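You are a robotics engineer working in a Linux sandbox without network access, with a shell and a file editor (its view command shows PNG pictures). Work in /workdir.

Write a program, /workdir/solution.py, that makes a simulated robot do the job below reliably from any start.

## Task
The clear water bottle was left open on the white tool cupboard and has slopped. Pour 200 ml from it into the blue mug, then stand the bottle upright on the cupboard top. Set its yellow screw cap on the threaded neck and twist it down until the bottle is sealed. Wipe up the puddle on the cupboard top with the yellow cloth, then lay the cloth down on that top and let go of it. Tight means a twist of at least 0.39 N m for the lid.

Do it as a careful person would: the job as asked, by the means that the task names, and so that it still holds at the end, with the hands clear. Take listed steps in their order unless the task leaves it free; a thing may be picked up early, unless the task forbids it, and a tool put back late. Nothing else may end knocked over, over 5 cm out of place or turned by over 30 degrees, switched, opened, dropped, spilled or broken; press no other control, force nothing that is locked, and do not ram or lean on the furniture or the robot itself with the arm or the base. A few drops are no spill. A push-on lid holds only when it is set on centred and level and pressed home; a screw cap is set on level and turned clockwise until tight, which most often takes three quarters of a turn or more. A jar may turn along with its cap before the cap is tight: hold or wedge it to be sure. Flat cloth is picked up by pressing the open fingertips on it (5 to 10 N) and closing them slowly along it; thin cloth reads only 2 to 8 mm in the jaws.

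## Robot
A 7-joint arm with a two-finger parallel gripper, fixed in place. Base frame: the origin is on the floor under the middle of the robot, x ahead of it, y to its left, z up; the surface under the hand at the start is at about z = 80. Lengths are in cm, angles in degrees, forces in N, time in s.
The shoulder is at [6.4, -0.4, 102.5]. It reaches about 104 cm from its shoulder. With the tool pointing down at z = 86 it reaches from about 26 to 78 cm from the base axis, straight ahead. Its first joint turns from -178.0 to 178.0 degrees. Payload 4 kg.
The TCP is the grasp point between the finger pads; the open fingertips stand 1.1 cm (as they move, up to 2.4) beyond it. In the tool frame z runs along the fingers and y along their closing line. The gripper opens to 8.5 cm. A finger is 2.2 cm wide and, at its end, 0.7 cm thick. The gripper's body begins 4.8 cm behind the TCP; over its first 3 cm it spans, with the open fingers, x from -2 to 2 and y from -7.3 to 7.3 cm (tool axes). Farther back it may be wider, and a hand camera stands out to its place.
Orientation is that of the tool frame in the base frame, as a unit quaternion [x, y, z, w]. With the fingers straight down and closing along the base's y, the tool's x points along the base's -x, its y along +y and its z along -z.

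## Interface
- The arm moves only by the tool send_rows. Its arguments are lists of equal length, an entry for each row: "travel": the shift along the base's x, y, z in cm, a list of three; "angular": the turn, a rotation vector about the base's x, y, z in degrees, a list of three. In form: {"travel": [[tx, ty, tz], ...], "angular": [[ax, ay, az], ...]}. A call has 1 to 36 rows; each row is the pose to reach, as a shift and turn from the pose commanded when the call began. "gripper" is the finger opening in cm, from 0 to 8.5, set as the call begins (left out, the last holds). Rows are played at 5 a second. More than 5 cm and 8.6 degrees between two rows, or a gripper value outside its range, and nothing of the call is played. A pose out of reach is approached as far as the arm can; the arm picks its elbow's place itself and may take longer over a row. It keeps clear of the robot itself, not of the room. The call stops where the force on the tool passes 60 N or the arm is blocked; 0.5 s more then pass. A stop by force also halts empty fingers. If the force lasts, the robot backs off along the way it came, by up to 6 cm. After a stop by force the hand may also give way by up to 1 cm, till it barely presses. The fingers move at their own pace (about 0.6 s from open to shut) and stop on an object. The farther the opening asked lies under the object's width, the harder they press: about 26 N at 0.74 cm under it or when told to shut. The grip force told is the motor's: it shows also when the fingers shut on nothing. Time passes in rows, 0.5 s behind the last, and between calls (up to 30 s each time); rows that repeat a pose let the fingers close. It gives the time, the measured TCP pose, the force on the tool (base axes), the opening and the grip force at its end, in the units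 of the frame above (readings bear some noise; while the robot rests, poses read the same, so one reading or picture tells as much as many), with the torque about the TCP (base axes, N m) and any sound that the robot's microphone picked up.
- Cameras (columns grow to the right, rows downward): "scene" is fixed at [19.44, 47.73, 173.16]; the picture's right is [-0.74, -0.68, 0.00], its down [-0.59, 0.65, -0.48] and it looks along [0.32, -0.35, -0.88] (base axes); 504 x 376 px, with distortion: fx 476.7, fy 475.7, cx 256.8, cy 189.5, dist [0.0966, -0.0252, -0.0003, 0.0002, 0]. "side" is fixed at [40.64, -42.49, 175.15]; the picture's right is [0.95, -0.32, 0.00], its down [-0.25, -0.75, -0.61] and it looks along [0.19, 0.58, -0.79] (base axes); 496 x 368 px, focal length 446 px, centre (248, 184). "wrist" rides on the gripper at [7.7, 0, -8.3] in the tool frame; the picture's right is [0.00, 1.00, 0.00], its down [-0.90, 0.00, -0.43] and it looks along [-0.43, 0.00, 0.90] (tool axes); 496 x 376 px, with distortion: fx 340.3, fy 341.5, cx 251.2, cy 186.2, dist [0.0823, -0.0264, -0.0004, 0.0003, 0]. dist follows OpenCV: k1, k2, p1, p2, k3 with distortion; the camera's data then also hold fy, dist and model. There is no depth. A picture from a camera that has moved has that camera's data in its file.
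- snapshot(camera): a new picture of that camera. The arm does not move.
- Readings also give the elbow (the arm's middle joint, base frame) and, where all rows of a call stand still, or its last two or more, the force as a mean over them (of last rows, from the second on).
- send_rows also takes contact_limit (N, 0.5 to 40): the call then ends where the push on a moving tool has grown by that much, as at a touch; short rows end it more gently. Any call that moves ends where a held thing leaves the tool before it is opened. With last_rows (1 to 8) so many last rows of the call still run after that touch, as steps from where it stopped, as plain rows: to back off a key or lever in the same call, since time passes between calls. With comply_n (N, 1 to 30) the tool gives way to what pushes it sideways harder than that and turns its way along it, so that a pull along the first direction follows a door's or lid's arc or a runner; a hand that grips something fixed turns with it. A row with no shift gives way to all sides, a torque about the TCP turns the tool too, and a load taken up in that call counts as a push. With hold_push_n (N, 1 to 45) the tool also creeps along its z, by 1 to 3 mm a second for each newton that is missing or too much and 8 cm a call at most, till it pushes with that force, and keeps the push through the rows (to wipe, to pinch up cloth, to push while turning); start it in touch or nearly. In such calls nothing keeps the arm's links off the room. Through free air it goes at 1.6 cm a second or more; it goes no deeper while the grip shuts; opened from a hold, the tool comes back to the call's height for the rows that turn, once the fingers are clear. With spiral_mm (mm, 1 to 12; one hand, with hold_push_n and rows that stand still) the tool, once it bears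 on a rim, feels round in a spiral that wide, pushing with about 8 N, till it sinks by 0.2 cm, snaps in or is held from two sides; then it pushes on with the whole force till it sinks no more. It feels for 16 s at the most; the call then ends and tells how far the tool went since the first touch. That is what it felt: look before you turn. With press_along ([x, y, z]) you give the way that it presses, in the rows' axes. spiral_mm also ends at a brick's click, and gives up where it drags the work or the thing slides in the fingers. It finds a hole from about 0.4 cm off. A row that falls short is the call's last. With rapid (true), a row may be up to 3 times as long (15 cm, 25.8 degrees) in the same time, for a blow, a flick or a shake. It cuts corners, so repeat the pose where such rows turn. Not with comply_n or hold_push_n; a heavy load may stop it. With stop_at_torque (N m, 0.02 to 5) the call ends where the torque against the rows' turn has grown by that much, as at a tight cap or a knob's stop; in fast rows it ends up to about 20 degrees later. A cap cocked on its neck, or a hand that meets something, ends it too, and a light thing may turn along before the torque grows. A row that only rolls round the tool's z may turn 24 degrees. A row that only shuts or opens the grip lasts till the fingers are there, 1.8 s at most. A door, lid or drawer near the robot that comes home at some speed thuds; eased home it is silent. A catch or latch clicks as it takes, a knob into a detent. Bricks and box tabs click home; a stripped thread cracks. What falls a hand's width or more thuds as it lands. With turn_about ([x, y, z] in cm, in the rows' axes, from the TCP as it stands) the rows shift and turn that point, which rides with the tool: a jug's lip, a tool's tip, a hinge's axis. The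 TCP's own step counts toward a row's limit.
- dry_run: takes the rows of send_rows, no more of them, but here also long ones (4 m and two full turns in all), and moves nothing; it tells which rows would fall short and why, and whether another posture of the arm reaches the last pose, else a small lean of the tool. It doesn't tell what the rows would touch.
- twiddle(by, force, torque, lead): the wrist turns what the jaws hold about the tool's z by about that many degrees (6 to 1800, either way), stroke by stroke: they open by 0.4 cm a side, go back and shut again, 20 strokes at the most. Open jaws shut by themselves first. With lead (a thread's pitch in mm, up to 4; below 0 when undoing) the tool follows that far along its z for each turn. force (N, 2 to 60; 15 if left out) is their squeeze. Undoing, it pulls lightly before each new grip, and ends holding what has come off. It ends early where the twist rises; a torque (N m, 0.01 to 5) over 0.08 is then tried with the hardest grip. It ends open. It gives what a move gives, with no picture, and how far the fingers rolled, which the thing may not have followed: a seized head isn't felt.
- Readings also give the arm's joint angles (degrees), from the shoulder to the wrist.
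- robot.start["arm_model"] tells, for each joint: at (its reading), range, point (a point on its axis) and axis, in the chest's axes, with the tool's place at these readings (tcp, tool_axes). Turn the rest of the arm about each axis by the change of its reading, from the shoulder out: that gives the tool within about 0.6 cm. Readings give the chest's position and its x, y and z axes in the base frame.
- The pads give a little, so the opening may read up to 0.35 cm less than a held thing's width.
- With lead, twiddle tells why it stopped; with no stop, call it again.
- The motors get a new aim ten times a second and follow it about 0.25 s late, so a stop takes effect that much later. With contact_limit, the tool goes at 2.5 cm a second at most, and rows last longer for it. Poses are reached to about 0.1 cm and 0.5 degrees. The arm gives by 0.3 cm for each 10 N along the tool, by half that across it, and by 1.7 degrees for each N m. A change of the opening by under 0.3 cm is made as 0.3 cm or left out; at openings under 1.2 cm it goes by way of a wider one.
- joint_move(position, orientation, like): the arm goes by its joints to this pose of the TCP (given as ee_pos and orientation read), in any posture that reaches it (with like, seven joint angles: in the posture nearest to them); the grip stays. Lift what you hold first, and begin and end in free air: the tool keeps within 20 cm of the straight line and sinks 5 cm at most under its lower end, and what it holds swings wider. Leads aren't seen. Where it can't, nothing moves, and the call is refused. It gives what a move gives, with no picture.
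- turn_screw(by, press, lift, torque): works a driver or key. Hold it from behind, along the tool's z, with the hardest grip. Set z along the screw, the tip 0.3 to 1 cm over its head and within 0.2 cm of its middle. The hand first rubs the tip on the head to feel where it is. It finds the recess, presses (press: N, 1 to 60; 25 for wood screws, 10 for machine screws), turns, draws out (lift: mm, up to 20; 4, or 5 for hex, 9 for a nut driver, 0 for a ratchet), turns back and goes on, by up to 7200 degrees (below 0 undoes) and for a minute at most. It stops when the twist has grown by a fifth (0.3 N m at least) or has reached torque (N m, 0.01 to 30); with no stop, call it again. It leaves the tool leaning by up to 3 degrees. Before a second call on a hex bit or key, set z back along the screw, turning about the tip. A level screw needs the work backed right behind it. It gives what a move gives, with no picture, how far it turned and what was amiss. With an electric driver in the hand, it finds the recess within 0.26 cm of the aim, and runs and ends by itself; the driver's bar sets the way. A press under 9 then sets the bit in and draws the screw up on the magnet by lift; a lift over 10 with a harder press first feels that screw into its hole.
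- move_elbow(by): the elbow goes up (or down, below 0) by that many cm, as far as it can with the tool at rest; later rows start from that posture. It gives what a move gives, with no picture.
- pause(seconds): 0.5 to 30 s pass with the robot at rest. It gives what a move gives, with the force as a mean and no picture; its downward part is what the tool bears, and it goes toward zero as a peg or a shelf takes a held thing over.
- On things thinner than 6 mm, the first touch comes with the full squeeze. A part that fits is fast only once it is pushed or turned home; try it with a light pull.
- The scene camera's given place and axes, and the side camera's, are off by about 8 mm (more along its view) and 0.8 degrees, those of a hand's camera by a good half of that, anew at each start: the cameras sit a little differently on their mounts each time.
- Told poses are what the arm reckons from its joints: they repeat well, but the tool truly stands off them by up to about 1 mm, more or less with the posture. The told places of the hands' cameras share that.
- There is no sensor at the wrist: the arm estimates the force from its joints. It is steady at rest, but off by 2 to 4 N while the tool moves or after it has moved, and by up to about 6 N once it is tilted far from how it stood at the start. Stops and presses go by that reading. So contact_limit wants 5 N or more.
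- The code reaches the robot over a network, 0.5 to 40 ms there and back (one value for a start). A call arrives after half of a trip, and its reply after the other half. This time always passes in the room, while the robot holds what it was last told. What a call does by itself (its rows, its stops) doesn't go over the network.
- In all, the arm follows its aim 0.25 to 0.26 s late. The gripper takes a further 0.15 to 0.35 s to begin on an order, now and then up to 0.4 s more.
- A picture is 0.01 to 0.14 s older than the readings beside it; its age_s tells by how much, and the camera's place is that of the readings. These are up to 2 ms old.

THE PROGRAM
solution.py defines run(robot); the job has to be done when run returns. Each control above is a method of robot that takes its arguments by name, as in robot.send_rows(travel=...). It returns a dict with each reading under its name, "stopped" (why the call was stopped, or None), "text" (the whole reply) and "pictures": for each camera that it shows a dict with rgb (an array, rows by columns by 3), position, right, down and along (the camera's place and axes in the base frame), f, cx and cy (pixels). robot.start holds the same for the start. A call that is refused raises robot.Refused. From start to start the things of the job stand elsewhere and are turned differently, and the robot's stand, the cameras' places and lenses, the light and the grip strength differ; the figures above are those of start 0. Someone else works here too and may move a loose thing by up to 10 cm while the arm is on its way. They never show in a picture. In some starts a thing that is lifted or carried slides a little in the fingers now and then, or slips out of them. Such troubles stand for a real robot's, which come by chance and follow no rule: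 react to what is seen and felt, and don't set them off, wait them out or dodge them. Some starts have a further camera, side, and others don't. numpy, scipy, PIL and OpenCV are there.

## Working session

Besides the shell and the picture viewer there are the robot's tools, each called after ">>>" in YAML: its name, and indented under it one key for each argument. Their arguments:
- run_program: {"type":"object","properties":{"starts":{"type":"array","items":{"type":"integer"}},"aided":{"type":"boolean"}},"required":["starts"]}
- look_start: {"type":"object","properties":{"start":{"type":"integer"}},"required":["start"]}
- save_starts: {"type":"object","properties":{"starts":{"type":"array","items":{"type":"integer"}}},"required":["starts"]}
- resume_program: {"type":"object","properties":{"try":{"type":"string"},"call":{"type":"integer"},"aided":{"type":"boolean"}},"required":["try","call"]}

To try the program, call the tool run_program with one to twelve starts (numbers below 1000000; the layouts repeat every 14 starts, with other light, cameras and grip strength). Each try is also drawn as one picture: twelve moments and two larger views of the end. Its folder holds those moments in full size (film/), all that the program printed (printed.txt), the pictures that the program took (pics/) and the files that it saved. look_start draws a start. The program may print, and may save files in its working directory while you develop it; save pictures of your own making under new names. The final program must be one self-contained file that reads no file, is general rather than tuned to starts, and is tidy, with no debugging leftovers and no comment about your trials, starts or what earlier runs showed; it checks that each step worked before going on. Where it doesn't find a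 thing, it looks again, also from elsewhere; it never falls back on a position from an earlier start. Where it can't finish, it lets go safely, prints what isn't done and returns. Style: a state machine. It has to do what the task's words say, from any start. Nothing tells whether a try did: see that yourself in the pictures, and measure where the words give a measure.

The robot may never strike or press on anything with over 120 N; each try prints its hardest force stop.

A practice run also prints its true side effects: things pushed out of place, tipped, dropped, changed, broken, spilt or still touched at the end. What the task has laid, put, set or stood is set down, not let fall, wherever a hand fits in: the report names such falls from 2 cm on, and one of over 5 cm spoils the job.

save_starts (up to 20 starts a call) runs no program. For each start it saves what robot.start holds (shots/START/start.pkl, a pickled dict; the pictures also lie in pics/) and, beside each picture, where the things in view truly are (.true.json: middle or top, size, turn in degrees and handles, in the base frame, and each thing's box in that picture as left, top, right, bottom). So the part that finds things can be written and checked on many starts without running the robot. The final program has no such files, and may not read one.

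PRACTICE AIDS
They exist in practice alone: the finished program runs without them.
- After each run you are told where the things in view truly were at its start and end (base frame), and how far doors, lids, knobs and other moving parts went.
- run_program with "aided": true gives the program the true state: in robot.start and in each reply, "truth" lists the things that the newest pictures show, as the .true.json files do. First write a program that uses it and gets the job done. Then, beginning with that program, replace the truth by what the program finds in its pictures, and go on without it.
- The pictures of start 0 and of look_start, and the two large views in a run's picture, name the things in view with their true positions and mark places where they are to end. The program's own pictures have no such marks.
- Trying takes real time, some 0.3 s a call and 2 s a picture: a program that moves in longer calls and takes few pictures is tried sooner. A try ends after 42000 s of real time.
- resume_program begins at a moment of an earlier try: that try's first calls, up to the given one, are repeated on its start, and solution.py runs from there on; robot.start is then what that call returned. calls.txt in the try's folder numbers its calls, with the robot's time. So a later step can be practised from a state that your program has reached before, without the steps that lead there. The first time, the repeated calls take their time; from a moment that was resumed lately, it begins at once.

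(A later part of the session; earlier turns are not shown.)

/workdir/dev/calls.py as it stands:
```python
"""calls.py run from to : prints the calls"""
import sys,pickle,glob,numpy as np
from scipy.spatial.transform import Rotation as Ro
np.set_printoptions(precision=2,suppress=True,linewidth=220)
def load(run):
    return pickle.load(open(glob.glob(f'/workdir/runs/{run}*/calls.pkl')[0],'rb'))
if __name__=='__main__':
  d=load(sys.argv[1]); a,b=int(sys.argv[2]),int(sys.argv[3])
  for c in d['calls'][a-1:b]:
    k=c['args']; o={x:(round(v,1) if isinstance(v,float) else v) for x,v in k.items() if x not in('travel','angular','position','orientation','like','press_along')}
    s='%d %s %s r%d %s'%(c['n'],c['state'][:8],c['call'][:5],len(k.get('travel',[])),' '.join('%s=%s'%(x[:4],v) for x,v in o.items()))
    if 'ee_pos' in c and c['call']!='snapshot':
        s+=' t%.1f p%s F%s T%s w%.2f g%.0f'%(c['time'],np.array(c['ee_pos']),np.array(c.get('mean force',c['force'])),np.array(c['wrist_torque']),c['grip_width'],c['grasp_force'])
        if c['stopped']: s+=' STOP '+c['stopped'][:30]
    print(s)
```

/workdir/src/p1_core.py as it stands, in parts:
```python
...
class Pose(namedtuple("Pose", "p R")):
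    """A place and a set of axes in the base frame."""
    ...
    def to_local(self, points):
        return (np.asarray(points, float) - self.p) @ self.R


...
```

>>> run_program:
  starts: [3,20,21,22,23,24,25,26,27,29,30,31]
  aided: true

```text
start 3: the program ran to its end; ended at 66 s after 42 calls; force stops 0; side effects: none; picture: runs/037_start3/film.png
truly, at the start (base frame, cm): water bottle middle [60.6, 31.2, 90.6], turned -95.0 degrees; mug middle [47.4, 46.4, 84.7], turned -9.0 degrees; tool cupboard top top [61.2, 14.6, 80.0], turned -45.0 degrees; microfibre cloth middle [39.0, 26.5, 80.3], its own corners [[55.3, 26.3, 80.5], [39.9, 42.5, 80.3], [23.4, 26.9, 80.4], [38.9, 10.7, 80.3]], 100% lying open; top left parts cabinet drawer middle [69.0, 21.7, 103.4], slid to 0.0 (shut 0.0, open 12.5); top second parts cabinet drawer middle [75.9, 14.8, 103.4], slid to 0.0 (shut 0.0, open 12.5); lid middle [55.2, 14.1, 80.6], turned 135.0 degrees; nut middle [68.2, 19.2, 91.3], turned -110.0 degrees; middle left parts cabinet drawer middle [69.0, 21.7, 93.7], slid to 0.0 (shut 0.0, open 12.5)
truly, at the end (base frame, cm): water bottle middle [52.9, 32.0, 90.7], turned -103.0 degrees; mug middle [47.4, 46.4, 84.7], turned -9.0 degrees; tool cupboard top top [61.2, 14.6, 80.0], turned -45.0 degrees; microfibre cloth middle [39.0, 26.5, 80.3], its own corners [[55.3, 26.3, 80.5], [39.9, 42.5, 80.3], [23.4, 26.9, 80.4], [38.9, 10.7, 80.3]], 100% lying open; middle left parts cabinet drawer middle [69.0, 21.7, 93.7], slid to 0.0 (shut 0.0, open 12.5); lid middle [55.2, 14.1, 80.6], turned 135.0 degrees; bottom left parts cabinet drawer middle [69.0, 21.7, 84.0], slid to 0.0 (shut 0.0, open 12.5); top left parts cabinet drawer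 middle [69.0, 21.7, 103.4], slid to 0.0 (shut 0.0, open 12.5); middle second parts cabinet drawer middle [75.9, 14.8, 93.7], slid to 0.0 (shut 0.0, open 12.5); bottom second parts cabinet drawer middle [75.9, 14.8, 84.0], slid to 0.0 (shut 0.0, open 12.5); top second parts cabinet drawer middle [75.9, 14.8, 103.4], slid to 0.0 (shut 0.0, open 12.5); middle third parts cabinet drawer middle [82.7, 8.0, 93.7], slid to 0.0 (shut 0.0, open 12.5); bottom third parts cabinet drawer middle [82.7, 8.0, 84.0], slid to 0.0 (shut 0.0, open 12.5); top third parts cabinet drawer middle [82.7, 8.0, 103.4], slid to 0.0 (shut 0.0, open 12.5); masking tape middle [69.3, -8.5, 81.2], turned 135.0 degrees
truly, parts that move: top left parts cabinet drawer slides from 0 (shut) to 125 (open) mm: 0 at the start, 0 to 0 on the way, 0 at the end; top second parts cabinet drawer slides from 0 (shut) to 125 (open) mm: 0 at the start, 0 to 0 on the way, 0 at the end; middle left parts cabinet drawer slides from 0 (shut) to 125 (open) mm: 0 at the start, 0 to 0 on the way, 0 at the end; bottom left parts cabinet drawer slides from 0 (shut) to 125 (open) mm: 0 at the start, 0 to 0 on the way, 0 at the end; middle second parts cabinet drawer slides from 0 (shut) to 125 (open) mm: 0 at the start, 0 to 0 on the way, 0 at the end; bottom second parts cabinet drawer slides from 0 (shut) to 125 (open) mm: 0 at the start, 0 to 0 on the way, 0 at the end; top third parts cabinet drawer slides from 0 (shut) to 125 (open) mm: 0 at the start, 0 to 0 on the way, 0 at the end; middle third parts cabinet drawer slides from 0 (shut) to 125 (open) mm: 0 at the start, 0 to 0 on the way, 0 at the end
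squeeze 16.5 ['c i1 t2.4/1.3 dx-0.5 w5.71', 'L i2 t9.2/0.0 dx-1.7 w5.81']

start 20: the program ran to its end; ended at 88 s after 45 calls; force stops 0; side effects: none; picture: runs/037_start20/film.png
truly, at the start (base frame, cm): water bottle middle [61.9, 21.5, 90.6], turned 62.0 degrees; mug middle [53.3, 30.9, 84.7], turned -69.0 degrees; tool cupboard top top [64.8, 4.0, 80.0], turned -45.0 degrees; microfibre cloth middle [42.5, 15.9, 80.3], its own corners [[58.9, 15.7, 80.5], [43.4, 31.9, 80.3], [27.0, 16.3, 80.4], [42.4, 0.1, 80.3]], 100% lying open; top left parts cabinet drawer middle [72.5, 11.1, 103.4], slid to 0.0 (shut 0.0, open 12.5); middle left parts cabinet drawer middle [72.5, 11.1, 93.7], slid to 0.0 (shut 0.0, open 12.5); nut middle [71.7, 8.6, 91.3], turned -110.0 degrees; lid middle [58.7, 3.5, 80.6], turned 135.0 degrees; top second parts cabinet drawer middle [79.4, 4.2, 103.4], slid to 0.0 (shut 0.0, open 12.5); middle second parts cabinet drawer middle [79.4, 4.2, 93.7], slid to 0.0 (shut 0.0, open 12.5); bottom left parts cabinet drawer middle [72.5, 11.1, 84.0], slid to 0.0 (shut 0.0, open 12.5); washer middle [78.6, 1.7, 91.0], turned -110.0 degrees; nut middle [71.7, 8.6, 81.6], turned -110.0 degrees; top third parts cabinet drawer middle [86.2, -2.6, 103.4], slid to 0.0 (shut 0.0, open 12.5); bottom second parts cabinet drawer middle [79.4, 4.2, 84.0], slid to 0.0 (shut 0.0, open 12.5)
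truly, at the end (base frame, cm): water bottle middle [58.3, 17.8, 90.8], turned 59.0 degrees; mug middle [53.3, 30.9, 84.7], turned -69.0 degrees; tool cupboard top top [64.8, 4.0, 80.0], turned -45.0 degrees; microfibre cloth middle [42.5, 15.9, 80.3], its own corners [[58.9, 15.7, 80.1], [43.4, 31.9, 80.3], [27.0, 16.3, 80.4], [42.4, 0.1, 80.3]], 100% lying open; lid middle [58.7, 3.5, 80.6], turned 135.0 degrees; middle left parts cabinet drawer middle [72.5, 11.1, 93.7], slid to 0.0 (shut 0.0, open 12.5); bottom left parts cabinet drawer middle [72.5, 11.1, 84.0], slid to 0.0 (shut 0.0, open 12.5); top left parts cabinet drawer middle [72.5, 11.1, 103.4], slid to 0.0 (shut 0.0, open 12.5); middle second parts cabinet drawer middle [79.4, 4.2, 93.7], slid to 0.0 (shut 0.0, open 12.5); bottom second parts cabinet drawer middle [79.4, 4.2, 84.0], slid to 0.0 (shut 0.0, open 12.5); washer middle [78.6, 1.7, 91.0], turned -110.0 degrees; washer middle [78.6, 1.7, 81.3], turned -110.0 degrees; top second parts cabinet drawer middle [79.4, 4.2, 103.4], slid to 0.0 (shut 0.0, open 12.5); middle third parts cabinet drawer middle [86.2, -2.6, 93.7], slid to 0.0 (shut 0.0, open 12.5); angle bracket middle [86.3, -2.5, 93.9], turned -135.0 degrees; bottom third parts cabinet drawer middle [86.2, -2.6, 84.0], slid to 0.0 (shut 0.0, open 12.5)
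truly, parts that move: top left parts cabinet drawer slides from 0 (shut) to 125 (open) mm: 0 at the start, 0 to 0 on the way, 0 at the end; middle left parts cabinet drawer slides from 0 (shut) to 125 (open) mm: 0 at the start, 0 to 0 on the way, 0 at the end; top second parts cabinet drawer slides from 0 (shut) to 125 (open) mm: 0 at the start, 0 to 0 on the way, 0 at the end; middle second parts cabinet drawer slides from 0 (shut) to 125 (open) mm: 0 at the start, 0 to 0 on the way, 0 at the end; bottom left parts cabinet drawer slides from 0 (shut) to 125 (open) mm: 0 at the start, 0 to 0 on the way, 0 at the end; top third parts cabinet drawer slides from 0 (shut) to 125 (open) mm: 0 at the start, 0 to 0 on the way, 0 at the end; bottom second parts cabinet drawer slides from 0 (shut) to 125 (open) mm: 0 at the start, 0 to 0 on the way, 0 at the end; middle third parts cabinet drawer slides from 0 (shut) to 125 (open) mm: 0 at the start, 0 to 0 on the way, 0 at the end
squeeze 11.9 ['c i4 t6.1/5.2 dx-0.3 w5.68', 'c i17 t28.7/15.5 dx-0.4 w5.73']

start 21: the program ran to its end; ended at 57 s after 34 calls; force stops 0; side effects: none; picture: runs/037_start21/film.png
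truly, at the start (base frame, cm): water bottle middle [63.5, 32.7, 90.6], turned -74.0 degrees; mug middle [47.7, 44.2, 84.7], turned 158.0 degrees; tool cupboard top top [61.2, 14.6, 80.0], turned -45.0 degrees; microfibre cloth middle [39.0, 26.5, 80.3], its own corners [[55.3, 26.3, 80.5], [39.9, 42.5, 80.3], [23.4, 26.9, 80.4], [38.9, 10.7, 80.3]], 100% lying open; top left parts cabinet drawer middle [69.0, 21.7, 103.4], slid to 0.0 (shut 0.0, open 12.5); middle left parts cabinet drawer middle [69.0, 21.7, 93.7], slid to 0.0 (shut 0.0, open 12.5); nut middle [68.2, 19.2, 91.3], turned -110.0 degrees; lid middle [55.2, 14.1, 80.6], turned 135.0 degrees; top second parts cabinet drawer middle [75.9, 14.8, 103.4], slid to 0.0 (shut 0.0, open 12.5); middle second parts cabinet drawer middle [75.9, 14.8, 93.7], slid to 0.0 (shut 0.0, open 12.5); washer middle [75.0, 12.3, 91.0], turned -110.0 degrees; bottom left parts cabinet drawer middle [69.0, 21.7, 84.0], slid to 0.0 (shut 0.0, open 12.5); nut middle [68.2, 19.2, 81.6], turned -110.0 degrees; top third parts cabinet drawer middle [82.7, 8.0, 103.4], slid to 0.0 (shut 0.0, open 12.5); bottom second parts cabinet drawer middle [75.9, 14.8, 84.0], slid to 0.0 (shut 0.0, open 12.5); middle third parts cabinet drawer middle [82.7, 8.0, 93.7], slid to 0.0 (shut 0.0, open 12.5)
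truly, at the end (base frame, cm): water bottle middle [59.6, 32.0, 90.6], turned -74.0 degrees; mug middle [47.7, 44.2, 84.7], turned 158.0 degrees; tool cupboard top top [61.2, 14.6, 80.0], turned -45.0 degrees; microfibre cloth middle [39.0, 26.5, 80.3], its own corners [[55.3, 26.3, 80.5], [39.9, 42.5, 80.3], [23.4, 26.9, 80.4], [38.9, 10.7, 80.3]], 100% lying open; middle left parts cabinet drawer middle [69.0, 21.7, 93.7], slid to 0.0 (shut 0.0, open 12.5); bottom left parts cabinet drawer middle [69.0, 21.7, 84.0], slid to 0.0 (shut 0.0, open 12.5); top left parts cabinet drawer middle [69.0, 21.7, 103.4], slid to 0.0 (shut 0.0, open 12.5); lid middle [55.2, 14.1, 80.6], turned 135.0 degrees; middle second parts cabinet drawer middle [75.9, 14.8, 93.7], slid to 0.0 (shut 0.0, open 12.5); bottom second parts cabinet drawer middle [75.9, 14.8, 84.0], slid to 0.0 (shut 0.0, open 12.5); top second parts cabinet drawer middle [75.9, 14.8, 103.4], slid to 0.0 (shut 0.0, open 12.5); middle third parts cabinet drawer middle [82.7, 8.0, 93.7], slid to 0.0 (shut 0.0, open 12.5); bottom third parts cabinet drawer middle [82.7, 8.0, 84.0], slid to 0.0 (shut 0.0, open 12.5); top third parts cabinet drawer middle [82.7, 8.0, 103.4], slid to 0.0 (shut 0.0, open 12.5); masking tape middle [69.3, -8.5, 81.2], turned 135.0 degrees; middle right parts cabinet drawer middle [89.6, 1.1, 93.7], slid to 0.0 (shut 0.0, open 12.5)
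truly, parts that move: top left parts cabinet drawer slides from 0 (shut) to 125 (open) mm: 0 at the start, 0 to 0 on the way, 0 at the end; middle left parts cabinet drawer slides from 0 (shut) to 125 (open) mm: 0 at the start, 0 to 0 on the way, 0 at the end; top second parts cabinet drawer slides from 0 (shut) to 125 (open) mm: 0 at the start, 0 to 0 on the way, 0 at the end; middle second parts cabinet drawer slides from 0 (shut) to 125 (open) mm: 0 at the start, 0 to 0 on the way, 0 at the end; bottom left parts cabinet drawer slides from 0 (shut) to 125 (open) mm: 0 at the start, 0 to 0 on the way, 0 at the end; top third parts cabinet drawer slides from 0 (shut) to 125 (open) mm: 0 at the start, 0 to 0 on the way, 0 at the end; bottom second parts cabinet drawer slides from 0 (shut) to 125 (open) mm: 0 at the start, 0 to 0 on the way, 0 at the end; middle third parts cabinet drawer slides from 0 (shut) to 125 (open) mm: 0 at the start, 0 to 0 on the way, 0 at the end
squeeze 16.6 []

start 22: the program ran to its end; ended at 65 s after 38 calls; force stops 0; side effects: none; picture: runs/037_start22/film.png
truly, at the start (base frame, cm): water bottle middle [53.9, 62.9, 90.6], turned 49.0 degrees; mug middle [29.5, 62.6, 84.7], turned 140.0 degrees; tool cupboard top top [63.0, 48.6, 80.0], turned 0.0 degrees; microfibre cloth middle [38.8, 41.3, 80.3], its own corners [[50.6, 52.7, 80.5], [28.2, 53.2, 80.3], [27.5, 30.6, 80.4], [49.9, 30.1, 80.3]], 100% lying open
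truly, at the end (base frame, cm): water bottle middle [50.9, 61.4, 90.6], turned 41.0 degrees; mug middle [29.5, 62.6, 84.7], turned 140.0 degrees; tool cupboard top top [63.0, 48.6, 80.0], turned 0.0 degrees; microfibre cloth middle [38.8, 41.3, 80.3], its own corners [[50.6, 52.7, 80.5], [28.2, 53.2, 80.3], [27.5, 30.6, 80.4], [49.9, 30.1, 80.3]], 100% lying open; middle left parts cabinet drawer middle [63.5, 59.1, 93.7], slid to 0.0 (shut 0.0, open 12.5); bottom left parts cabinet drawer middle [63.5, 59.1, 84.0], slid to 0.0 (shut 0.0, open 12.5); top left parts cabinet drawer middle [63.5, 59.1, 103.4], slid to 0.0 (shut 0.0, open 12.5); lid middle [59.0, 44.0, 80.6], turned 180.0 degrees; middle second parts cabinet drawer middle [73.2, 59.1, 93.7], slid to 0.0 (shut 0.0, open 12.5); bottom second parts cabinet drawer middle [73.2, 59.1, 84.0], slid to 0.0 (shut 0.0, open 12.5); top second parts cabinet drawer middle [73.2, 59.1, 103.4], slid to 0.0 (shut 0.0, open 12.5); angle bracket middle [82.9, 59.2, 93.9], turned -90.0 degrees; middle third parts cabinet drawer middle [82.9, 59.1, 93.7], slid to 0.0 (shut 0.0, open 12.5); bottom third parts cabinet drawer middle [82.9, 59.1, 84.0], slid to 0.0 (shut 0.0, open 12.5); top third parts cabinet drawer middle [82.9, 59.1, 103.4], slid to 0.0 (shut 0.0, open 12.5); hinge middle [92.6, 57.8, 91.2], turned -90.0 degrees
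truly, parts that move: top left parts cabinet drawer slides from 0 (shut) to 125 (open) mm: 0 at the start, 0 to 0 on the way, 0 at the end; middle left parts cabinet drawer slides from 0 (shut) to 125 (open) mm: 0 at the start, 0 to 0 on the way, 0 at the end; bottom left parts cabinet drawer slides from 0 (shut) to 125 (open) mm: 0 at the start, 0 to 0 on the way, 0 at the end; top second parts cabinet drawer slides from 0 (shut) to 125 (open) mm: 0 at the start, 0 to 0 on the way, 0 at the end; middle second parts cabinet drawer slides from 0 (shut) to 125 (open) mm: 0 at the start, 0 to 0 on the way, 0 at the end; bottom second parts cabinet drawer slides from 0 (shut) to 125 (open) mm: 0 at the start, 0 to 0 on the way, 0 at the end; top third parts cabinet drawer slides from 0 (shut) to 125 (open) mm: 0 at the start, 0 to 0 on the way, 0 at the end; middle third parts cabinet drawer slides from 0 (shut) to 125 (open) mm: 0 at the start, 0 to 0 on the way, 0 at the end
squeeze 12.9 ['c i20 t32.0/30.3 dx-0.6 w5.60']

start 23: the program ran to its end; ended at 52 s after 34 calls; force stops 0; side effects: none; picture: runs/037_start23/film.png
truly, at the start (base frame, cm): water bottle middle [68.8, 23.1, 90.6], turned 165.0 degrees; mug middle [55.4, 35.4, 84.7], turned 131.0 degrees; tool cupboard top top [68.3, 7.5, 80.0], turned -45.0 degrees; microfibre cloth middle [46.0, 19.4, 80.3], its own corners [[62.4, 19.2, 80.5], [46.9, 35.4, 80.3], [30.5, 19.9, 80.4], [46.0, 3.7, 80.3]], 100% lying open; top left parts cabinet drawer middle [76.1, 14.6, 103.4], slid to 0.0 (shut 0.0, open 12.5); middle left parts cabinet drawer middle [76.1, 14.6, 93.7], slid to 0.0 (shut 0.0, open 12.5); lid middle [62.2, 7.1, 80.6], turned 135.0 degrees
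truly, at the end (base frame, cm): water bottle middle [64.9, 22.3, 90.6], turned 166.0 degrees; mug middle [55.4, 35.4, 84.7], turned 131.0 degrees; tool cupboard top top [68.3, 7.5, 80.0], turned -45.0 degrees; microfibre cloth middle [46.0, 19.4, 80.3], its own corners [[62.4, 19.2, 80.5], [46.9, 35.4, 80.3], [30.5, 19.9, 80.4], [46.0, 3.7, 80.3]], 100% lying open; middle left parts cabinet drawer middle [76.1, 14.6, 93.7], slid to 0.0 (shut 0.0, open 12.5); bottom left parts cabinet drawer middle [76.1, 14.6, 84.0], slid to 0.0 (shut 0.0, open 12.5); lid middle [62.2, 7.1, 80.6], turned 135.0 degrees; top left parts cabinet drawer middle [76.1, 14.6, 103.4], slid to 0.0 (shut 0.0, open 12.5); middle second parts cabinet drawer middle [82.9, 7.8, 93.7], slid to 0.0 (shut 0.0, open 12.5); bottom second parts cabinet drawer middle [82.9, 7.8, 84.0], slid to 0.0 (shut 0.0, open 12.5); top second parts cabinet drawer middle [82.9, 7.8, 103.4], slid to 0.0 (shut 0.0, open 12.5); middle third parts cabinet drawer middle [89.8, 0.9, 93.7], slid to 0.0 (shut 0.0, open 12.5); angle bracket middle [89.9, 1.0, 93.9], turned -135.0 degrees; bottom third parts cabinet drawer middle [89.8, 0.9, 84.0], slid to 0.0 (shut 0.0, open 12.5); top third parts cabinet drawer middle [89.8, 0.9, 103.4], slid to 0.0 (shut 0.0, open 12.5); masking tape middle [76.4, -15.6, 81.2], turned 135.0 degrees
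truly, parts that move: top left parts cabinet drawer slides from 0 (shut) to 125 (open) mm: 0 at the start, 0 to 0 on the way, 0 at the end; middle left parts cabinet drawer slides from 0 (shut) to 125 (open) mm: 0 at the start, 0 to 0 on the way, 0 at the end; bottom left parts cabinet drawer slides from 0 (shut) to 125 (open) mm: 0 at the start, 0 to 0 on the way, 0 at the end; top second parts cabinet drawer slides from 0 (shut) to 125 (open) mm: 0 at the start, 0 to 0 on the way, 0 at the end; middle second parts cabinet drawer slides from 0 (shut) to 125 (open) mm: 0 at the start, 0 to 0 on the way, 0 at the end; bottom second parts cabinet drawer slides from 0 (shut) to 125 (open) mm: 0 at the start, 0 to 0 on the way, 0 at the end; top third parts cabinet drawer slides from 0 (shut) to 125 (open) mm: 0 at the start, 0 to 0 on the way, 0 at the end; middle third parts cabinet drawer slides from 0 (shut) to 125 (open) mm: 0 at the start, 0 to 0 on the way, 0 at the end
squeeze 15.6 []

start 24: the program ran to its end; ended at 70 s after 37 calls; force stops 0; side effects: none; picture: runs/037_start24/film.png
truly, at the start (base frame, cm): water bottle middle [61.9, 24.9, 90.6], turned 119.0 degrees; mug middle [49.4, 40.4, 84.7], turned -30.0 degrees; tool cupboard top top [61.2, 7.5, 80.0], turned -45.0 degrees; microfibre cloth middle [39.0, 19.4, 80.3], its own corners [[55.3, 19.2, 80.5], [39.9, 35.4, 80.3], [23.4, 19.9, 80.4], [38.9, 3.7, 80.3]], 100% lying open; top left parts cabinet drawer middle [69.0, 14.6, 103.4], slid to 0.0 (shut 0.0, open 12.5); lid middle [55.2, 7.1, 80.6], turned 135.0 degrees; middle left parts cabinet drawer middle [69.0, 14.6, 93.7], slid to 0.0 (shut 0.0, open 12.5); nut middle [68.2, 12.1, 91.3], turned -110.0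 degrees; top second parts cabinet drawer middle [75.9, 7.8, 103.4], slid to 0.0 (shut 0.0, open 12.5); middle second parts cabinet drawer middle [75.9, 7.8, 93.7], slid to 0.0 (shut 0.0, open 12.5); washer middle [75.0, 5.2, 91.0], turned -110.0 degrees
truly, at the end (base frame, cm): water bottle middle [58.1, 25.8, 90.6], turned 120.0 degrees; mug middle [49.4, 40.4, 84.7], turned -30.0 degrees; tool cupboard top top [61.2, 7.5, 80.0], turned -45.0 degrees; microfibre cloth middle [39.0, 19.4, 80.3], its own corners [[55.3, 19.2, 80.5], [39.9, 35.4, 80.3], [23.4, 19.9, 80.4], [38.9, 3.7, 80.3]], 100% lying open; middle left parts cabinet drawer middle [69.0, 14.6, 93.7], slid to 0.0 (shut 0.0, open 12.5); bottom left parts cabinet drawer middle [69.0, 14.6, 84.0], slid to 0.0 (shut 0.0, open 12.5); lid middle [55.2, 7.1, 80.6], turned 135.0 degrees; top left parts cabinet drawer middle [69.0, 14.6, 103.4], slid to 0.0 (shut 0.0, open 12.5); middle second parts cabinet drawer middle [75.9, 7.8, 93.7], slid to 0.0 (shut 0.0, open 12.5); bottom second parts cabinet drawer middle [75.9, 7.8, 84.0], slid to 0.0 (shut 0.0, open 12.5); top second parts cabinet drawer middle [75.9, 7.8, 103.4], slid to 0.0 (shut 0.0, open 12.5); middle third parts cabinet drawer middle [82.7, 0.9, 93.7], slid to 0.0 (shut 0.0, open 12.5); bottom third parts cabinet drawer middle [82.7, 0.9, 84.0], slid to 0.0 (shut 0.0, open 12.5); top third parts cabinet drawer middle [82.7, 0.9, 103.4], slid to 0.0 (shut 0.0, open 12.5); masking tape middle [69.3, -15.6, 81.2], turned 135.0 degrees; middle right parts cabinet drawer middle [89.6, -6.0, 93.7], slid to 0.0 (shut 0.0, open 12.5)
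truly, parts that move: top left parts cabinet drawer slides from 0 (shut) to 125 (open) mm: 0 at the start, 0 to 0 on the way, 0 at the end; middle left parts cabinet drawer slides from 0 (shut) to 125 (open) mm: 0 at the start, 0 to 0 on the way, 0 at the end; top second parts cabinet drawer slides from 0 (shut) to 125 (open) mm: 0 at the start, 0 to 0 on the way, 0 at the end; middle second parts cabinet drawer slides from 0 (shut) to 125 (open) mm: 0 at the start, 0 to 0 on the way, 0 at the end; bottom left parts cabinet drawer slides from 0 (shut) to 125 (open) mm: 0 at the start, 0 to 0 on the way, 0 at the end; bottom second parts cabinet drawer slides from 0 (shut) to 125 (open) mm: 0 at the start, 0 to 0 on the way, 0 at the end; top third parts cabinet drawer slides from 0 (shut) to 125 (open) mm: 0 at the start, 0 to 0 on the way, 0 at the end; middle third parts cabinet drawer slides from 0 (shut) to 125 (open) mm: 0 at the start, 0 to 0 on the way, 0 at the end
squeeze 13.4 []

start 25: the program ran to its end; ended at 75 s after 38 calls; force stops 0; side effects: none; picture: runs/037_start25/film.png
truly, at the start (base frame, cm): water bottle middle [58.9, 29.6, 90.6], turned 167.0 degrees; mug middle [45.4, 40.3, 84.7], turned -76.0 degrees; tool cupboard top top [61.2, 7.5, 80.0], turned -45.0 degrees; microfibre cloth middle [39.0, 19.4, 80.3], its own corners [[55.3, 19.2, 80.5], [39.9, 35.4, 80.3], [23.4, 19.9, 80.4], [38.9, 3.7, 80.3]], 100% lying open; top left parts cabinet drawer middle [69.0, 14.6, 103.4], slid to 0.0 (shut 0.0, open 12.5); middle left parts cabinet drawer middle [69.0, 14.6, 93.7], slid to 0.0 (shut 0.0, open 12.5); nut middle [68.2, 12.1, 91.3], turned -110.0 degrees; top second parts cabinet drawer middle [75.9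, 7.8, 103.4], slid to 0.0 (shut 0.0, open 12.5); lid middle [55.2, 7.1, 80.6], turned 135.0 degrees; middle second parts cabinet drawer middle [75.9, 7.8, 93.7], slid to 0.0 (shut 0.0, open 12.5); bottom left parts cabinet drawer middle [69.0, 14.6, 84.0], slid to 0.0 (shut 0.0, open 12.5); washer middle [75.0, 5.2, 91.0], turned -110.0 degrees; nut middle [68.2, 12.1, 81.6], turned -110.0 degrees; top third parts cabinet drawer middle [82.7, 0.9, 103.4], slid to 0.0 (shut 0.0, open 12.5)
truly, at the end (base frame, cm): water bottle middle [57.0, 26.1, 90.6], turned 167.0 degrees; mug middle [45.4, 40.3, 84.7], turned -76.0 degrees; tool cupboard top top [61.2, 7.5, 80.0], turned -45.0 degrees; microfibre cloth middle [39.0, 19.4, 80.3], its own corners [[55.3, 19.2, 80.5], [39.9, 35.4, 80.3], [23.4, 19.9, 80.4], [38.9, 3.7, 80.3]], 100% lying open; middle left parts cabinet drawer middle [69.0, 14.6, 93.7], slid to 0.0 (shut 0.0, open 12.5); bottom left parts cabinet drawer middle [69.0, 14.6, 84.0], slid to 0.0 (shut 0.0, open 12.5); nut middle [68.2, 12.1, 91.3], turned -110.0 degrees; nut middle [68.2, 12.1, 81.6], turned -110.0 degrees; lid middle [55.2, 7.1, 80.6], turned 135.0 degrees; top left parts cabinet drawer middle [69.0, 14.6, 103.4], slid to 0.0 (shut 0.0, open 12.5); middle second parts cabinet drawer middle [75.9, 7.8, 93.7], slid to 0.0 (shut 0.0, open 12.5); bottom second parts cabinet drawer middle [75.9, 7.8, 84.0], slid to 0.0 (shut 0.0, open 12.5); washer middle [75.0, 5.2, 91.0], turned -110.0 degrees; washer middle [75.0, 5.2, 81.3], turned -110.0 degrees; top second parts cabinet drawer middle [75.9, 7.8, 103.4], slid to 0.0 (shut 0.0, open 12.5); angle bracket middle [82.8, 1.0, 93.9], turned -135.0 degrees
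truly, parts that move: top left parts cabinet drawer slides from 0 (shut) to 125 (open) mm: 0 at the start, 0 to 0 on the way, 0 at the end; middle left parts cabinet drawer slides from 0 (shut) to 125 (open) mm: 0 at the start, 0 to 0 on the way, 0 at the end; top second parts cabinet drawer slides from 0 (shut) to 125 (open) mm: 0 at the start, 0 to 0 on the way, 0 at the end; middle second parts cabinet drawer slides from 0 (shut) to 125 (open) mm: 0 at the start, 0 to 0 on the way, 0 at the end; bottom left parts cabinet drawer slides from 0 (shut) to 125 (open) mm: 0 at the start, 0 to 0 on the way, 0 at the end; top third parts cabinet drawer slides from 0 (shut) to 125 (open) mm: 0 at the start, 0 to 0 on the way, 0 at the end; bottom second parts cabinet drawer slides from 0 (shut) to 125 (open) mm: 0 at the start, 0 to 0 on the way, 0 at the end
squeeze 15.0 []

start 26: the program ran to its end; ended at 66 s after 42 calls; force stops 0; side effects: none; picture: runs/037_start26/film.png
truly, at the start (base frame, cm): water bottle middle [66.9, 33.7, 90.6], turned -79.0 degrees; mug middle [51.1, 48.4, 84.7], turned 36.0 degrees; tool cupboard top top [68.3, 14.6, 80.0], turned -45.0 degrees; microfibre cloth middle [46.0, 26.5, 80.3], its own corners [[62.4, 26.3, 80.5], [46.9, 42.5, 80.3], [30.5, 26.9, 80.4], [46.0, 10.7, 80.3]], 100% lying open
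truly, at the end (base frame, cm): water bottle middle [55.7, 31.9, 91.0], turned -88.0 degrees; mug middle [51.1, 48.4, 84.7], turned 36.0 degrees; tool cupboard top top [68.3, 14.6, 80.0], turned -45.0 degrees; microfibre cloth middle [46.0, 26.5, 80.3], its own corners [[62.4, 26.3, 80.5], [47.0, 42.5, 80.3], [30.5, 26.9, 80.4], [46.0, 10.7, 80.3]], 100% lying open; lid middle [62.2, 14.1, 80.6], turned 135.0 degrees; middle left parts cabinet drawer middle [76.1, 21.7, 93.7], slid to 0.0 (shut 0.0, open 12.5); bottom left parts cabinet drawer middle [76.1, 21.7, 84.0], slid to 0.0 (shut 0.0, open 12.5); top left parts cabinet drawer middle [76.1, 21.7, 103.4], slid to 0.0 (shut 0.0, open 12.5); middle second parts cabinet drawer middle [82.9, 14.8, 93.7], slid to 0.0 (shut 0.0, open 12.5); bottom second parts cabinet drawer middle [82.9, 14.8, 84.0], slid to 0.0 (shut 0.0, open 12.5); top second parts cabinet drawer middle [82.9, 14.8, 103.4], slid to 0.0 (shut 0.0, open 12.5); middle third parts cabinet drawer middle [89.8, 8.0, 93.7], slid to 0.0 (shut 0.0, open 12.5); bottom third parts cabinet drawer middle [89.8, 8.0, 84.0], slid to 0.0 (shut 0.0, open 12.5); top third parts cabinet drawer middle [89.8, 8.0, 103.4], slid to 0.0 (shut 0.0, open 12.5)
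truly, parts that move: top left parts cabinet drawer slides from 0 (shut) to 125 (open) mm: 0 at the start, 0 to 0 on the way, 0 at the end; middle left parts cabinet drawer slides from 0 (shut) to 125 (open) mm: 0 at the start, 0 to 0 on the way, 0 at the end; bottom left parts cabinet drawer slides from 0 (shut) to 125 (open) mm: 0 at the start, 0 to 0 on the way, 0 at the end; top second parts cabinet drawer slides from 0 (shut) to 125 (open) mm: 0 at the start, 0 to 0 on the way, 0 at the end; middle second parts cabinet drawer slides from 0 (shut) to 125 (open) mm: 0 at the start, 0 to 0 on the way, 0 at the end; bottom second parts cabinet drawer slides from 0 (shut) to 125 (open) mm: 0 at the start, 0 to 0 on the way, 0 at the end; top third parts cabinet drawer slides from 0 (shut) to 125 (open) mm: 0 at the start, 0 to 0 on the way, 0 at the end; middle third parts cabinet drawer slides from 0 (shut) to 125 (open) mm: 0 at the start, 0 to 0 on the way, 0 at the end
squeeze 14.5 ['c i3 t5.2/4.1 dx-0.3 w5.73', 'c i15 t26.9/14.8 dx-0.3 w5.68']

start 27: the program ran to its end; ended at 55 s after 34 calls; force stops 0; side effects: none; picture: runs/037_start27/film.png
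truly, at the start (base frame, cm): water bottle middle [63.3, 32.6, 90.6], turned -7.0 degrees; mug middle [50.0, 43.0, 84.7], turned 149.0 degrees; tool cupboard top top [64.8, 11.0, 80.0], turned -45.0 degrees; microfibre cloth middle [42.5, 23.0, 80.3], its own corners [[58.9, 22.7, 80.5], [43.4, 38.9, 80.3], [27.0, 23.4, 80.4], [42.4, 7.2, 80.3]], 100% lying open
truly, at the end (base frame, cm): water bottle middle [61.0, 29.5, 90.6], turned -6.0 degrees; mug middle [50.0, 43.0, 84.7], turned 149.0 degrees; tool cupboard top top [64.8, 11.0, 80.0], turned -45.0 degrees; microfibre cloth middle [42.5, 23.0, 80.3], its own corners [[58.9, 22.7, 80.5], [43.4, 38.9, 80.3], [27.0, 23.4, 80.4], [42.4, 7.2, 80.3]], 100% lying open; middle left parts cabinet drawer middle [72.5, 18.2, 93.7], slid to 0.0 (shut 0.0, open 12.5); bottom left parts cabinet drawer middle [72.5, 18.2, 84.0], slid to 0.0 (shut 0.0, open 12.5); nut middle [71.7, 15.6, 91.3], turned -110.0 degrees; nut middle [71.7, 15.6, 81.6], turned -110.0 degrees; lid middle [58.7, 10.6, 80.6], turned 135.0 degrees; top left parts cabinet drawer middle [72.5, 18.2, 103.4], slid to 0.0 (shut 0.0, open 12.5); middle second parts cabinet drawer middle [79.4, 11.3, 93.7], slid to 0.0 (shut 0.0, open 12.5); bottom second parts cabinet drawer middle [79.4, 11.3, 84.0], slid to 0.0 (shut 0.0, open 12.5); washer middle [78.6, 8.8, 91.0], turned -110.0 degrees; washer middle [78.6, 8.8, 81.3], turned -110.0 degrees; top second parts cabinet drawer middle [79.4, 11.3, 103.4], slid to 0.0 (shut 0.0, open 12.5); angle bracket middle [86.3, 4.5, 93.9], turned -135.0 degrees
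truly, parts that move: middle left parts cabinet drawer slides from 0 (shut) to 125 (open) mm: 0 at the start, 0 to 0 on the way, 0 at the end; bottom left parts cabinet drawer slides from 0 (shut) to 125 (open) mm: 0 at the start, 0 to 0 on the way, 0 at the end; top left parts cabinet drawer slides from 0 (shut) to 125 (open) mm: 0 at the start, 0 to 0 on the way, 0 at the end; top second parts cabinet drawer slides from 0 (shut) to 125 (open) mm: 0 at the start, 0 to 0 on the way, 0 at the end; middle second parts cabinet drawer slides from 0 (shut) to 125 (open) mm: 0 at the start, 0 to 0 on the way, 0 at the end; bottom second parts cabinet drawer slides from 0 (shut) to 125 (open) mm: 0 at the start, 0 to 0 on the way, 0 at the end; top third parts cabinet drawer slides from 0 (shut) to 125 (open) mm: 0 at the start, 0 to 0 on the way, 0 at the end
squeeze 18.0 []

start 29: the program ran to its end; ended at 55 s after 34 calls; force stops 0; side effects: none; picture: runs/037_start29/film.png
truly, at the start (base frame, cm): water bottle middle [65.7, 32.0, 90.6], turned -65.0 degrees; mug middle [52.6, 42.4, 84.7], turned 0.0 degrees; tool cupboard top top [64.8, 11.0, 80.0], turned -45.0 degrees; microfibre cloth middle [42.5, 23.0, 80.3], its own corners [[58.9, 22.7, 80.5], [43.4, 38.9, 80.3], [27.0, 23.4, 80.4], [42.4, 7.2, 80.3]], 100% lying open; lid middle [58.7, 10.6, 80.6], turned 135.0 degrees; top left parts cabinet drawer middle [72.5, 18.2, 103.4], slid to 0.0 (shut 0.0, open 12.5); masking tape middle [72.8, -12.0, 81.2], turned 135.0 degrees
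truly, at the end (base frame, cm): water bottle middle [61.8, 31.5, 90.6], turned -62.0 degrees; mug middle [52.6, 42.4, 84.7], turned 0.0 degrees; tool cupboard top top [64.8, 11.0, 80.0], turned -45.0 degrees; microfibre cloth middle [42.5, 23.0, 80.3], its own corners [[58.9, 22.7, 80.5], [43.4, 38.9, 80.3], [27.0, 23.4, 80.4], [42.4, 7.2, 80.3]], 100% lying open; middle left parts cabinet drawer middle [72.5, 18.2, 93.7], slid to 0.0 (shut 0.0, open 12.5); bottom left parts cabinet drawer middle [72.5, 18.2, 84.0], slid to 0.0 (shut 0.0, open 12.5); nut middle [71.7, 15.6, 91.3], turned -110.0 degrees; top left parts cabinet drawer middle [72.5, 18.2, 103.4], slid to 0.0 (shut 0.0, open 12.5); lid middle [58.7, 10.6, 80.6], turned 135.0 degrees; middle second parts cabinet drawer middle [79.4, 11.3, 93.7], slid to 0.0 (shut 0.0, open 12.5); bottom second parts cabinet drawer middle [79.4, 11.3, 84.0], slid to 0.0 (shut 0.0, open 12.5); top second parts cabinet drawer middle [79.4, 11.3, 103.4], slid to 0.0 (shut 0.0, open 12.5); angle bracket middle [86.3, 4.5, 93.9], turned -135.0 degrees; middle third parts cabinet drawer middle [86.2, 4.4, 93.7], slid to 0.0 (shut 0.0, open 12.5); bottom third parts cabinet drawer middle [86.2, 4.4, 84.0], slid to 0.0 (shut 0.0, open 12.5); top third parts cabinet drawer middle [86.2, 4.4, 103.4], slid to 0.0 (shut 0.0, open 12.5)
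truly, parts that move: top left parts cabinet drawer slides from 0 (shut) to 125 (open) mm: 0 at the start, 0 to 0 on the way, 0 at the end; middle left parts cabinet drawer slides from 0 (shut) to 125 (open) mm: 0 at the start, 0 to 0 on the way, 0 at the end; top second parts cabinet drawer slides from 0 (shut) to 125 (open) mm: 0 at the start, 0 to 0 on the way, 0 at the end; bottom left parts cabinet drawer slides from 0 (shut) to 125 (open) mm: 0 at the start, 0 to 0 on the way, 0 at the end; middle second parts cabinet drawer slides from 0 (shut) to 125 (open) mm: 0 at the start, 0 to 0 on the way, 0 at the end; bottom second parts cabinet drawer slides from 0 (shut) to 125 (open) mm: 0 at the start, 0 to 0 on the way, 0 at the end; top third parts cabinet drawer slides from 0 (shut) to 125 (open) mm: 0 at the start, 0 to 0 on the way, 0 at the end; middle third parts cabinet drawer slides from 0 (shut) to 125 (open) mm: 0 at the start, 0 to 0 on the way, 0 at the end
squeeze 15.7 []

start 30: the program ran to its end; ended at 59 s after 33 calls; force stops 0; side effects: none; picture: runs/037_start30/film.png
truly, at the start (base frame, cm): water bottle middle [88.0, 18.0, 90.6], turned 70.0 degrees; mug middle [73.5, 34.3, 84.7], turned -71.0 degrees; tool cupboard top top [86.0, 4.0, 80.0], turned -45.0 degrees; microfibre cloth middle [63.7, 15.9, 80.3], its own corners [[80.1, 15.7, 80.5], [64.6, 31.9, 80.3], [48.2, 16.3, 80.4], [63.6, 0.1, 80.3]], 100% lying open
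truly, at the end (base frame, cm): water bottle middle [84.8, 20.3, 90.6], turned 71.0 degrees; mug middle [73.5, 34.3, 84.7], turned -71.0 degrees; tool cupboard top top [86.0, 4.0, 80.0], turned -45.0 degrees; microfibre cloth middle [63.7, 15.9, 80.3], its own corners [[80.1, 15.7, 80.5], [64.6, 31.9, 80.3], [48.2, 16.3, 80.4], [63.6, 0.1, 80.3]], 100% lying open; middle left parts cabinet drawer middle [93.7, 11.1, 93.7], slid to 0.0 (shut 0.0, open 12.5); bottom left parts cabinet drawer middle [93.7, 11.1, 84.0], slid to 0.0 (shut 0.0, open 12.5); top left parts cabinet drawer middle [93.7, 11.1, 103.4], slid to 0.0 (shut 0.0, open 12.5); lid middle [79.9, 3.5, 80.6], turned 135.0 degrees; middle second parts cabinet drawer middle [100.6, 4.2, 93.7], slid to 0.0 (shut 0.0, open 12.5); bottom second parts cabinet drawer middle [100.6, 4.2, 84.0], slid to 0.0 (shut 0.0, open 12.5); top second parts cabinet drawer middle [100.6, 4.2, 103.4], slid to 0.0 (shut 0.0, open 12.5); angle bracket middle [107.6, -2.5, 93.9], turned -135.0 degrees; middle third parts cabinet drawer middle [107.5, -2.6, 93.7], slid to 0.0 (shut 0.0, open 12.5); bottom third parts cabinet drawer middle [107.5, -2.6, 84.0], slid to 0.0 (shut 0.0, open 12.5); top third parts cabinet drawer middle [107.5, -2.6, 103.4], slid to 0.0 (shut 0.0, open 12.5); masking tape middle [94.0, -19.1, 81.2], turned 135.0 degrees
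truly, parts that move: top left parts cabinet drawer slides from 0 (shut) to 125 (open) mm: 0 at the start, 0 to 0 on the way, 0 at the end; middle left parts cabinet drawer slides from 0 (shut) to 125 (open) mm: 0 at the start, 0 to 0 on the way, 0 at the end; bottom left parts cabinet drawer slides from 0 (shut) to 125 (open) mm: 0 at the start, 0 to 0 on the way, 0 at the end; top second parts cabinet drawer slides from 0 (shut) to 125 (open) mm: 0 at the start, 0 to 0 on the way, 0 at the end; middle second parts cabinet drawer slides from 0 (shut) to 125 (open) mm: 0 at the start, 0 to 0 on the way, 0 at the end; bottom second parts cabinet drawer slides from 0 (shut) to 125 (open) mm: 0 at the start, 0 to 0 on the way, 0 at the end; top third parts cabinet drawer slides from 0 (shut) to 125 (open) mm: 0 at the start, 0 to 0 on the way, 0 at the end; middle third parts cabinet drawer slides from 0 (shut) to 125 (open) mm: 0 at the start, 0 to 0 on the way, 0 at the end
squeeze 11.5 []

start 31: the program ran to its end; ended at 60 s after 39 calls; force stops 0; side effects: none; picture: runs/037_start31/film.png
truly, at the start (base frame, cm): water bottle middle [60.6, 31.2, 90.6], turned -95.0 degrees; mug middle [47.4, 46.4, 84.7], turned -9.0 degrees; tool cupboard top top [61.2, 14.6, 80.0], turned -45.0 degrees; microfibre cloth middle [39.0, 26.5, 80.3], its own corners [[55.3, 26.3, 80.5], [39.9, 42.5, 80.3], [23.4, 26.9, 80.4], [38.9, 10.7, 80.3]], 100% lying open; top left parts cabinet drawer middle [69.0, 21.7, 103.4], slid to 0.0 (shut 0.0, open 12.5); middle left parts cabinet drawer middle [69.0, 21.7, 93.7], slid to 0.0 (shut 0.0, open 12.5); nut middle [68.2, 19.2, 91.3], turned -110.0 degrees; top second parts cabinet drawer middle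 [75.9, 14.8, 103.4], slid to 0.0 (shut 0.0, open 12.5); lid middle [55.2, 14.1, 80.6], turned 135.0 degrees; middle second parts cabinet drawer middle [75.9, 14.8, 93.7], slid to 0.0 (shut 0.0, open 12.5); bottom left parts cabinet drawer middle [69.0, 21.7, 84.0], slid to 0.0 (shut 0.0, open 12.5)
truly, at the end (base frame, cm): water bottle middle [56.9, 31.6, 90.6], turned -97.0 degrees; mug middle [47.4, 46.4, 84.7], turned -9.0 degrees; tool cupboard top top [61.2, 14.6, 80.0], turned -45.0 degrees; microfibre cloth middle [39.0, 26.5, 80.3], its own corners [[55.3, 26.3, 80.5], [39.9, 42.5, 80.3], [23.4, 26.9, 80.4], [38.9, 10.7, 80.3]], 100% lying open; middle left parts cabinet drawer middle [69.0, 21.7, 93.7], slid to 0.0 (shut 0.0, open 12.5); bottom left parts cabinet drawer middle [69.0, 21.7, 84.0], slid to 0.0 (shut 0.0, open 12.5); lid middle [55.2, 14.1, 80.6], turned 135.0 degrees; top left parts cabinet drawer middle [69.0, 21.7, 103.4], slid to 0.0 (shut 0.0, open 12.5); middle second parts cabinet drawer middle [75.9, 14.8, 93.7], slid to 0.0 (shut 0.0, open 12.5); bottom second parts cabinet drawer middle [75.9, 14.8, 84.0], slid to 0.0 (shut 0.0, open 12.5); top second parts cabinet drawer middle [75.9, 14.8, 103.4], slid to 0.0 (shut 0.0, open 12.5); middle third parts cabinet drawer middle [82.7, 8.0, 93.7], slid to 0.0 (shut 0.0, open 12.5); bottom third parts cabinet drawer middle [82.7, 8.0, 84.0], slid to 0.0 (shut 0.0, open 12.5); top third parts cabinet drawer middle [82.7, 8.0, 103.4], slid to 0.0 (shut 0.0, open 12.5); masking tape middle [69.3, -8.5, 81.2], turned 135.0 degrees; middle right parts cabinet drawer middle [89.6, 1.1, 93.7], slid to 0.0 (shut 0.0, open 12.5)
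truly, parts that move: top left parts cabinet drawer slides from 0 (shut) to 125 (open) mm: 0 at the start, 0 to 0 on the way, 0 at the end; middle left parts cabinet drawer slides from 0 (shut) to 125 (open) mm: 0 at the start, 0 to 0 on the way, 0 at the end; top second parts cabinet drawer slides from 0 (shut) to 125 (open) mm: 0 at the start, 0 to 0 on the way, 0 at the end; middle second parts cabinet drawer slides from 0 (shut) to 125 (open) mm: 0 at the start, 0 to 0 on the way, 0 at the end; bottom left parts cabinet drawer slides from 0 (shut) to 125 (open) mm: 0 at the start, 0 to 0 on the way, 0 at the end; bottom second parts cabinet drawer slides from 0 (shut) to 125 (open) mm: 0 at the start, 0 to 0 on the way, 0 at the end; middle third parts cabinet drawer slides from 0 (shut) to 125 (open) mm: 0 at the start, 0 to 0 on the way, 0 at the end; bottom third parts cabinet drawer slides from 0 (shut) to 125 (open) mm: 0 at the start, 0 to 0 on the way, 0 at the end
squeeze 19.7 ['c i4 t6.3/5.3 dx-0.3 w5.76']
```

```bash
cd /workdir; python3 - <<'E'
import sys; sys.path[:0]=['dev','src']
from calls import *
from p5_job import *
for s in (3,20,22,26,31,24,30):
  d=load('037_start%d'%s); o=[]
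  for c in d['calls']:
    t=c['truth'].get('water bottle')
    if t and 'ee_pos' in c and c['grip_width']<6.5 and c['call']!='snapshot':
        P=Pose(np.array(c['ee_pos']),Rotation.from_quat(c['orientation']).as_matrix()); l=P.to_local(t['centre'])
        o.append('%.1f/%d/%.0f'%(l[0],t['tilt'],c['grasp_force']))
    elif o and o[-1]!='|': o.append('|')
  print(s,' '.join(o))
E
```

```text
3 1.0/0/12 0.9/1/12 0.9/1/12 0.9/0/12 0.9/0/12 0.9/0/12 1.0/0/12 0.9/0/12 0.9/0/12 0.9/1/12 0.9/0/12 0.9/0/12 0.9/0/12 0.9/0/12 1.0/0/12 0.9/0/11 0.9/0/12 0.9/0/12 0.9/0/12 0.9/0/12 0.9/0/12 0.9/0/11 0.9/1/12 1.0/0/11 1.0/0/12 0.9/0/12 0.9/1/12 1.0/0/12 |
20 1.0/0/14 0.9/0/14 1.0/0/13 1.0/0/14 1.0/0/14 0.7/4/13 0.7/4/13 | 1.1/0/12 1.1/1/12 1.1/1/13 1.1/0/12 1.1/1/13 1.1/0/12 1.1/1/12 1.0/1/12 1.1/0/12 1.1/1/12 1.0/1/12 1.1/0/11 1.1/0/12 0.7/4/13 0.7/4/12 | 1.1/0/13 1.1/0/12 1.1/0/12 1.1/0/12 1.1/0/12 1.1/0/12 1.1/0/12 1.1/0/12 1.1/0/12 1.1/0/12 |
22 1.1/0/17 1.1/0/16 1.0/0/16 1.0/0/17 1.1/0/17 0.9/0/16 1.0/1/16 0.9/0/15 0.9/0/15 0.9/0/15 0.9/0/15 0.9/0/16 0.9/0/16 0.9/0/15 0.9/0/15 1.0/0/15 0.9/1/16 0.9/0/15 0.9/0/15 0.9/1/15 0.9/0/15 0.5/3/14 0.5/3/13 | 1.1/0/14 1.0/0/13 1.0/0/13 1.0/0/14 1.1/0/14 1.0/0/13 1.0/0/14 |
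26 1.1/0/17 1.1/0/17 1.0/0/17 1.1/0/17 0.9/0/17 0.9/0/17 | 1.2/0/17 1.2/0/17 1.2/0/17 1.2/0/17 1.1/0/17 1.2/0/17 1.2/0/17 1.2/0/17 1.1/0/17 1.1/0/17 1.1/0/17 1.1/0/18 0.9/0/16 1.0/0/16 | 1.2/3/16 1.3/3/16 1.2/3/16 1.2/2/16 1.2/3/16 1.1/3/15 1.1/3/15 1.1/2/15 1.0/2/15 1.1/2/15 1.1/3/14 1.1/2/15 |
31 1.2/0/21 1.2/1/20 1.1/1/20 1.1/1/20 1.1/1/20 0.9/0/20 0.8/0/20 | 1.2/0/20 1.1/0/20 1.1/0/20 1.1/0/20 1.1/0/20 1.1/0/20 1.1/0/20 1.1/0/20 1.1/0/20 1.1/0/20 1.0/0/20 1.1/0/20 1.0/0/20 1.1/0/20 1.1/0/20 1.1/0/20 1.1/0/20 1.0/0/20 1.1/0/20 1.1/0/20 1.0/0/19 1.0/0/20 1.1/0/20 |
24 1.1/0/14 1.1/0/14 1.1/0/14 1.1/0/13 1.1/0/14 1.1/0/14 1.1/0/13 1.1/0/13 1.1/0/14 1.1/1/14 1.1/0/14 1.1/0/14 1.1/0/14 1.1/0/13 1.2/0/14 1.1/0/14 1.1/0/14 1.1/0/14 1.1/0/14 1.1/0/14 1.1/0/13 1.1/1/14 1.1/0/14 1.1/0/14 1.1/1/14 1.1/0/13 1.1/0/13 1.2/0/14 |
30 1.0/0/12 0.9/1/12 0.9/1/12 0.9/0/12 0.9/0/12 0.9/0/12 1.0/0/12 0.9/0/12 0.9/0/12 0.9/1/12 0.9/0/12 0.9/0/12 0.9/0/12 0.9/0/12 1.0/0/12 0.9/0/11 0.9/0/12 0.9/0/12 0.9/0/12 0.9/0/12 0.9/0/12 0.9/0/11 0.9/1/12 1.0/0/11 1.0/0/12 0.9/0/12 0.9/1/12 1.0/0/12 |
```

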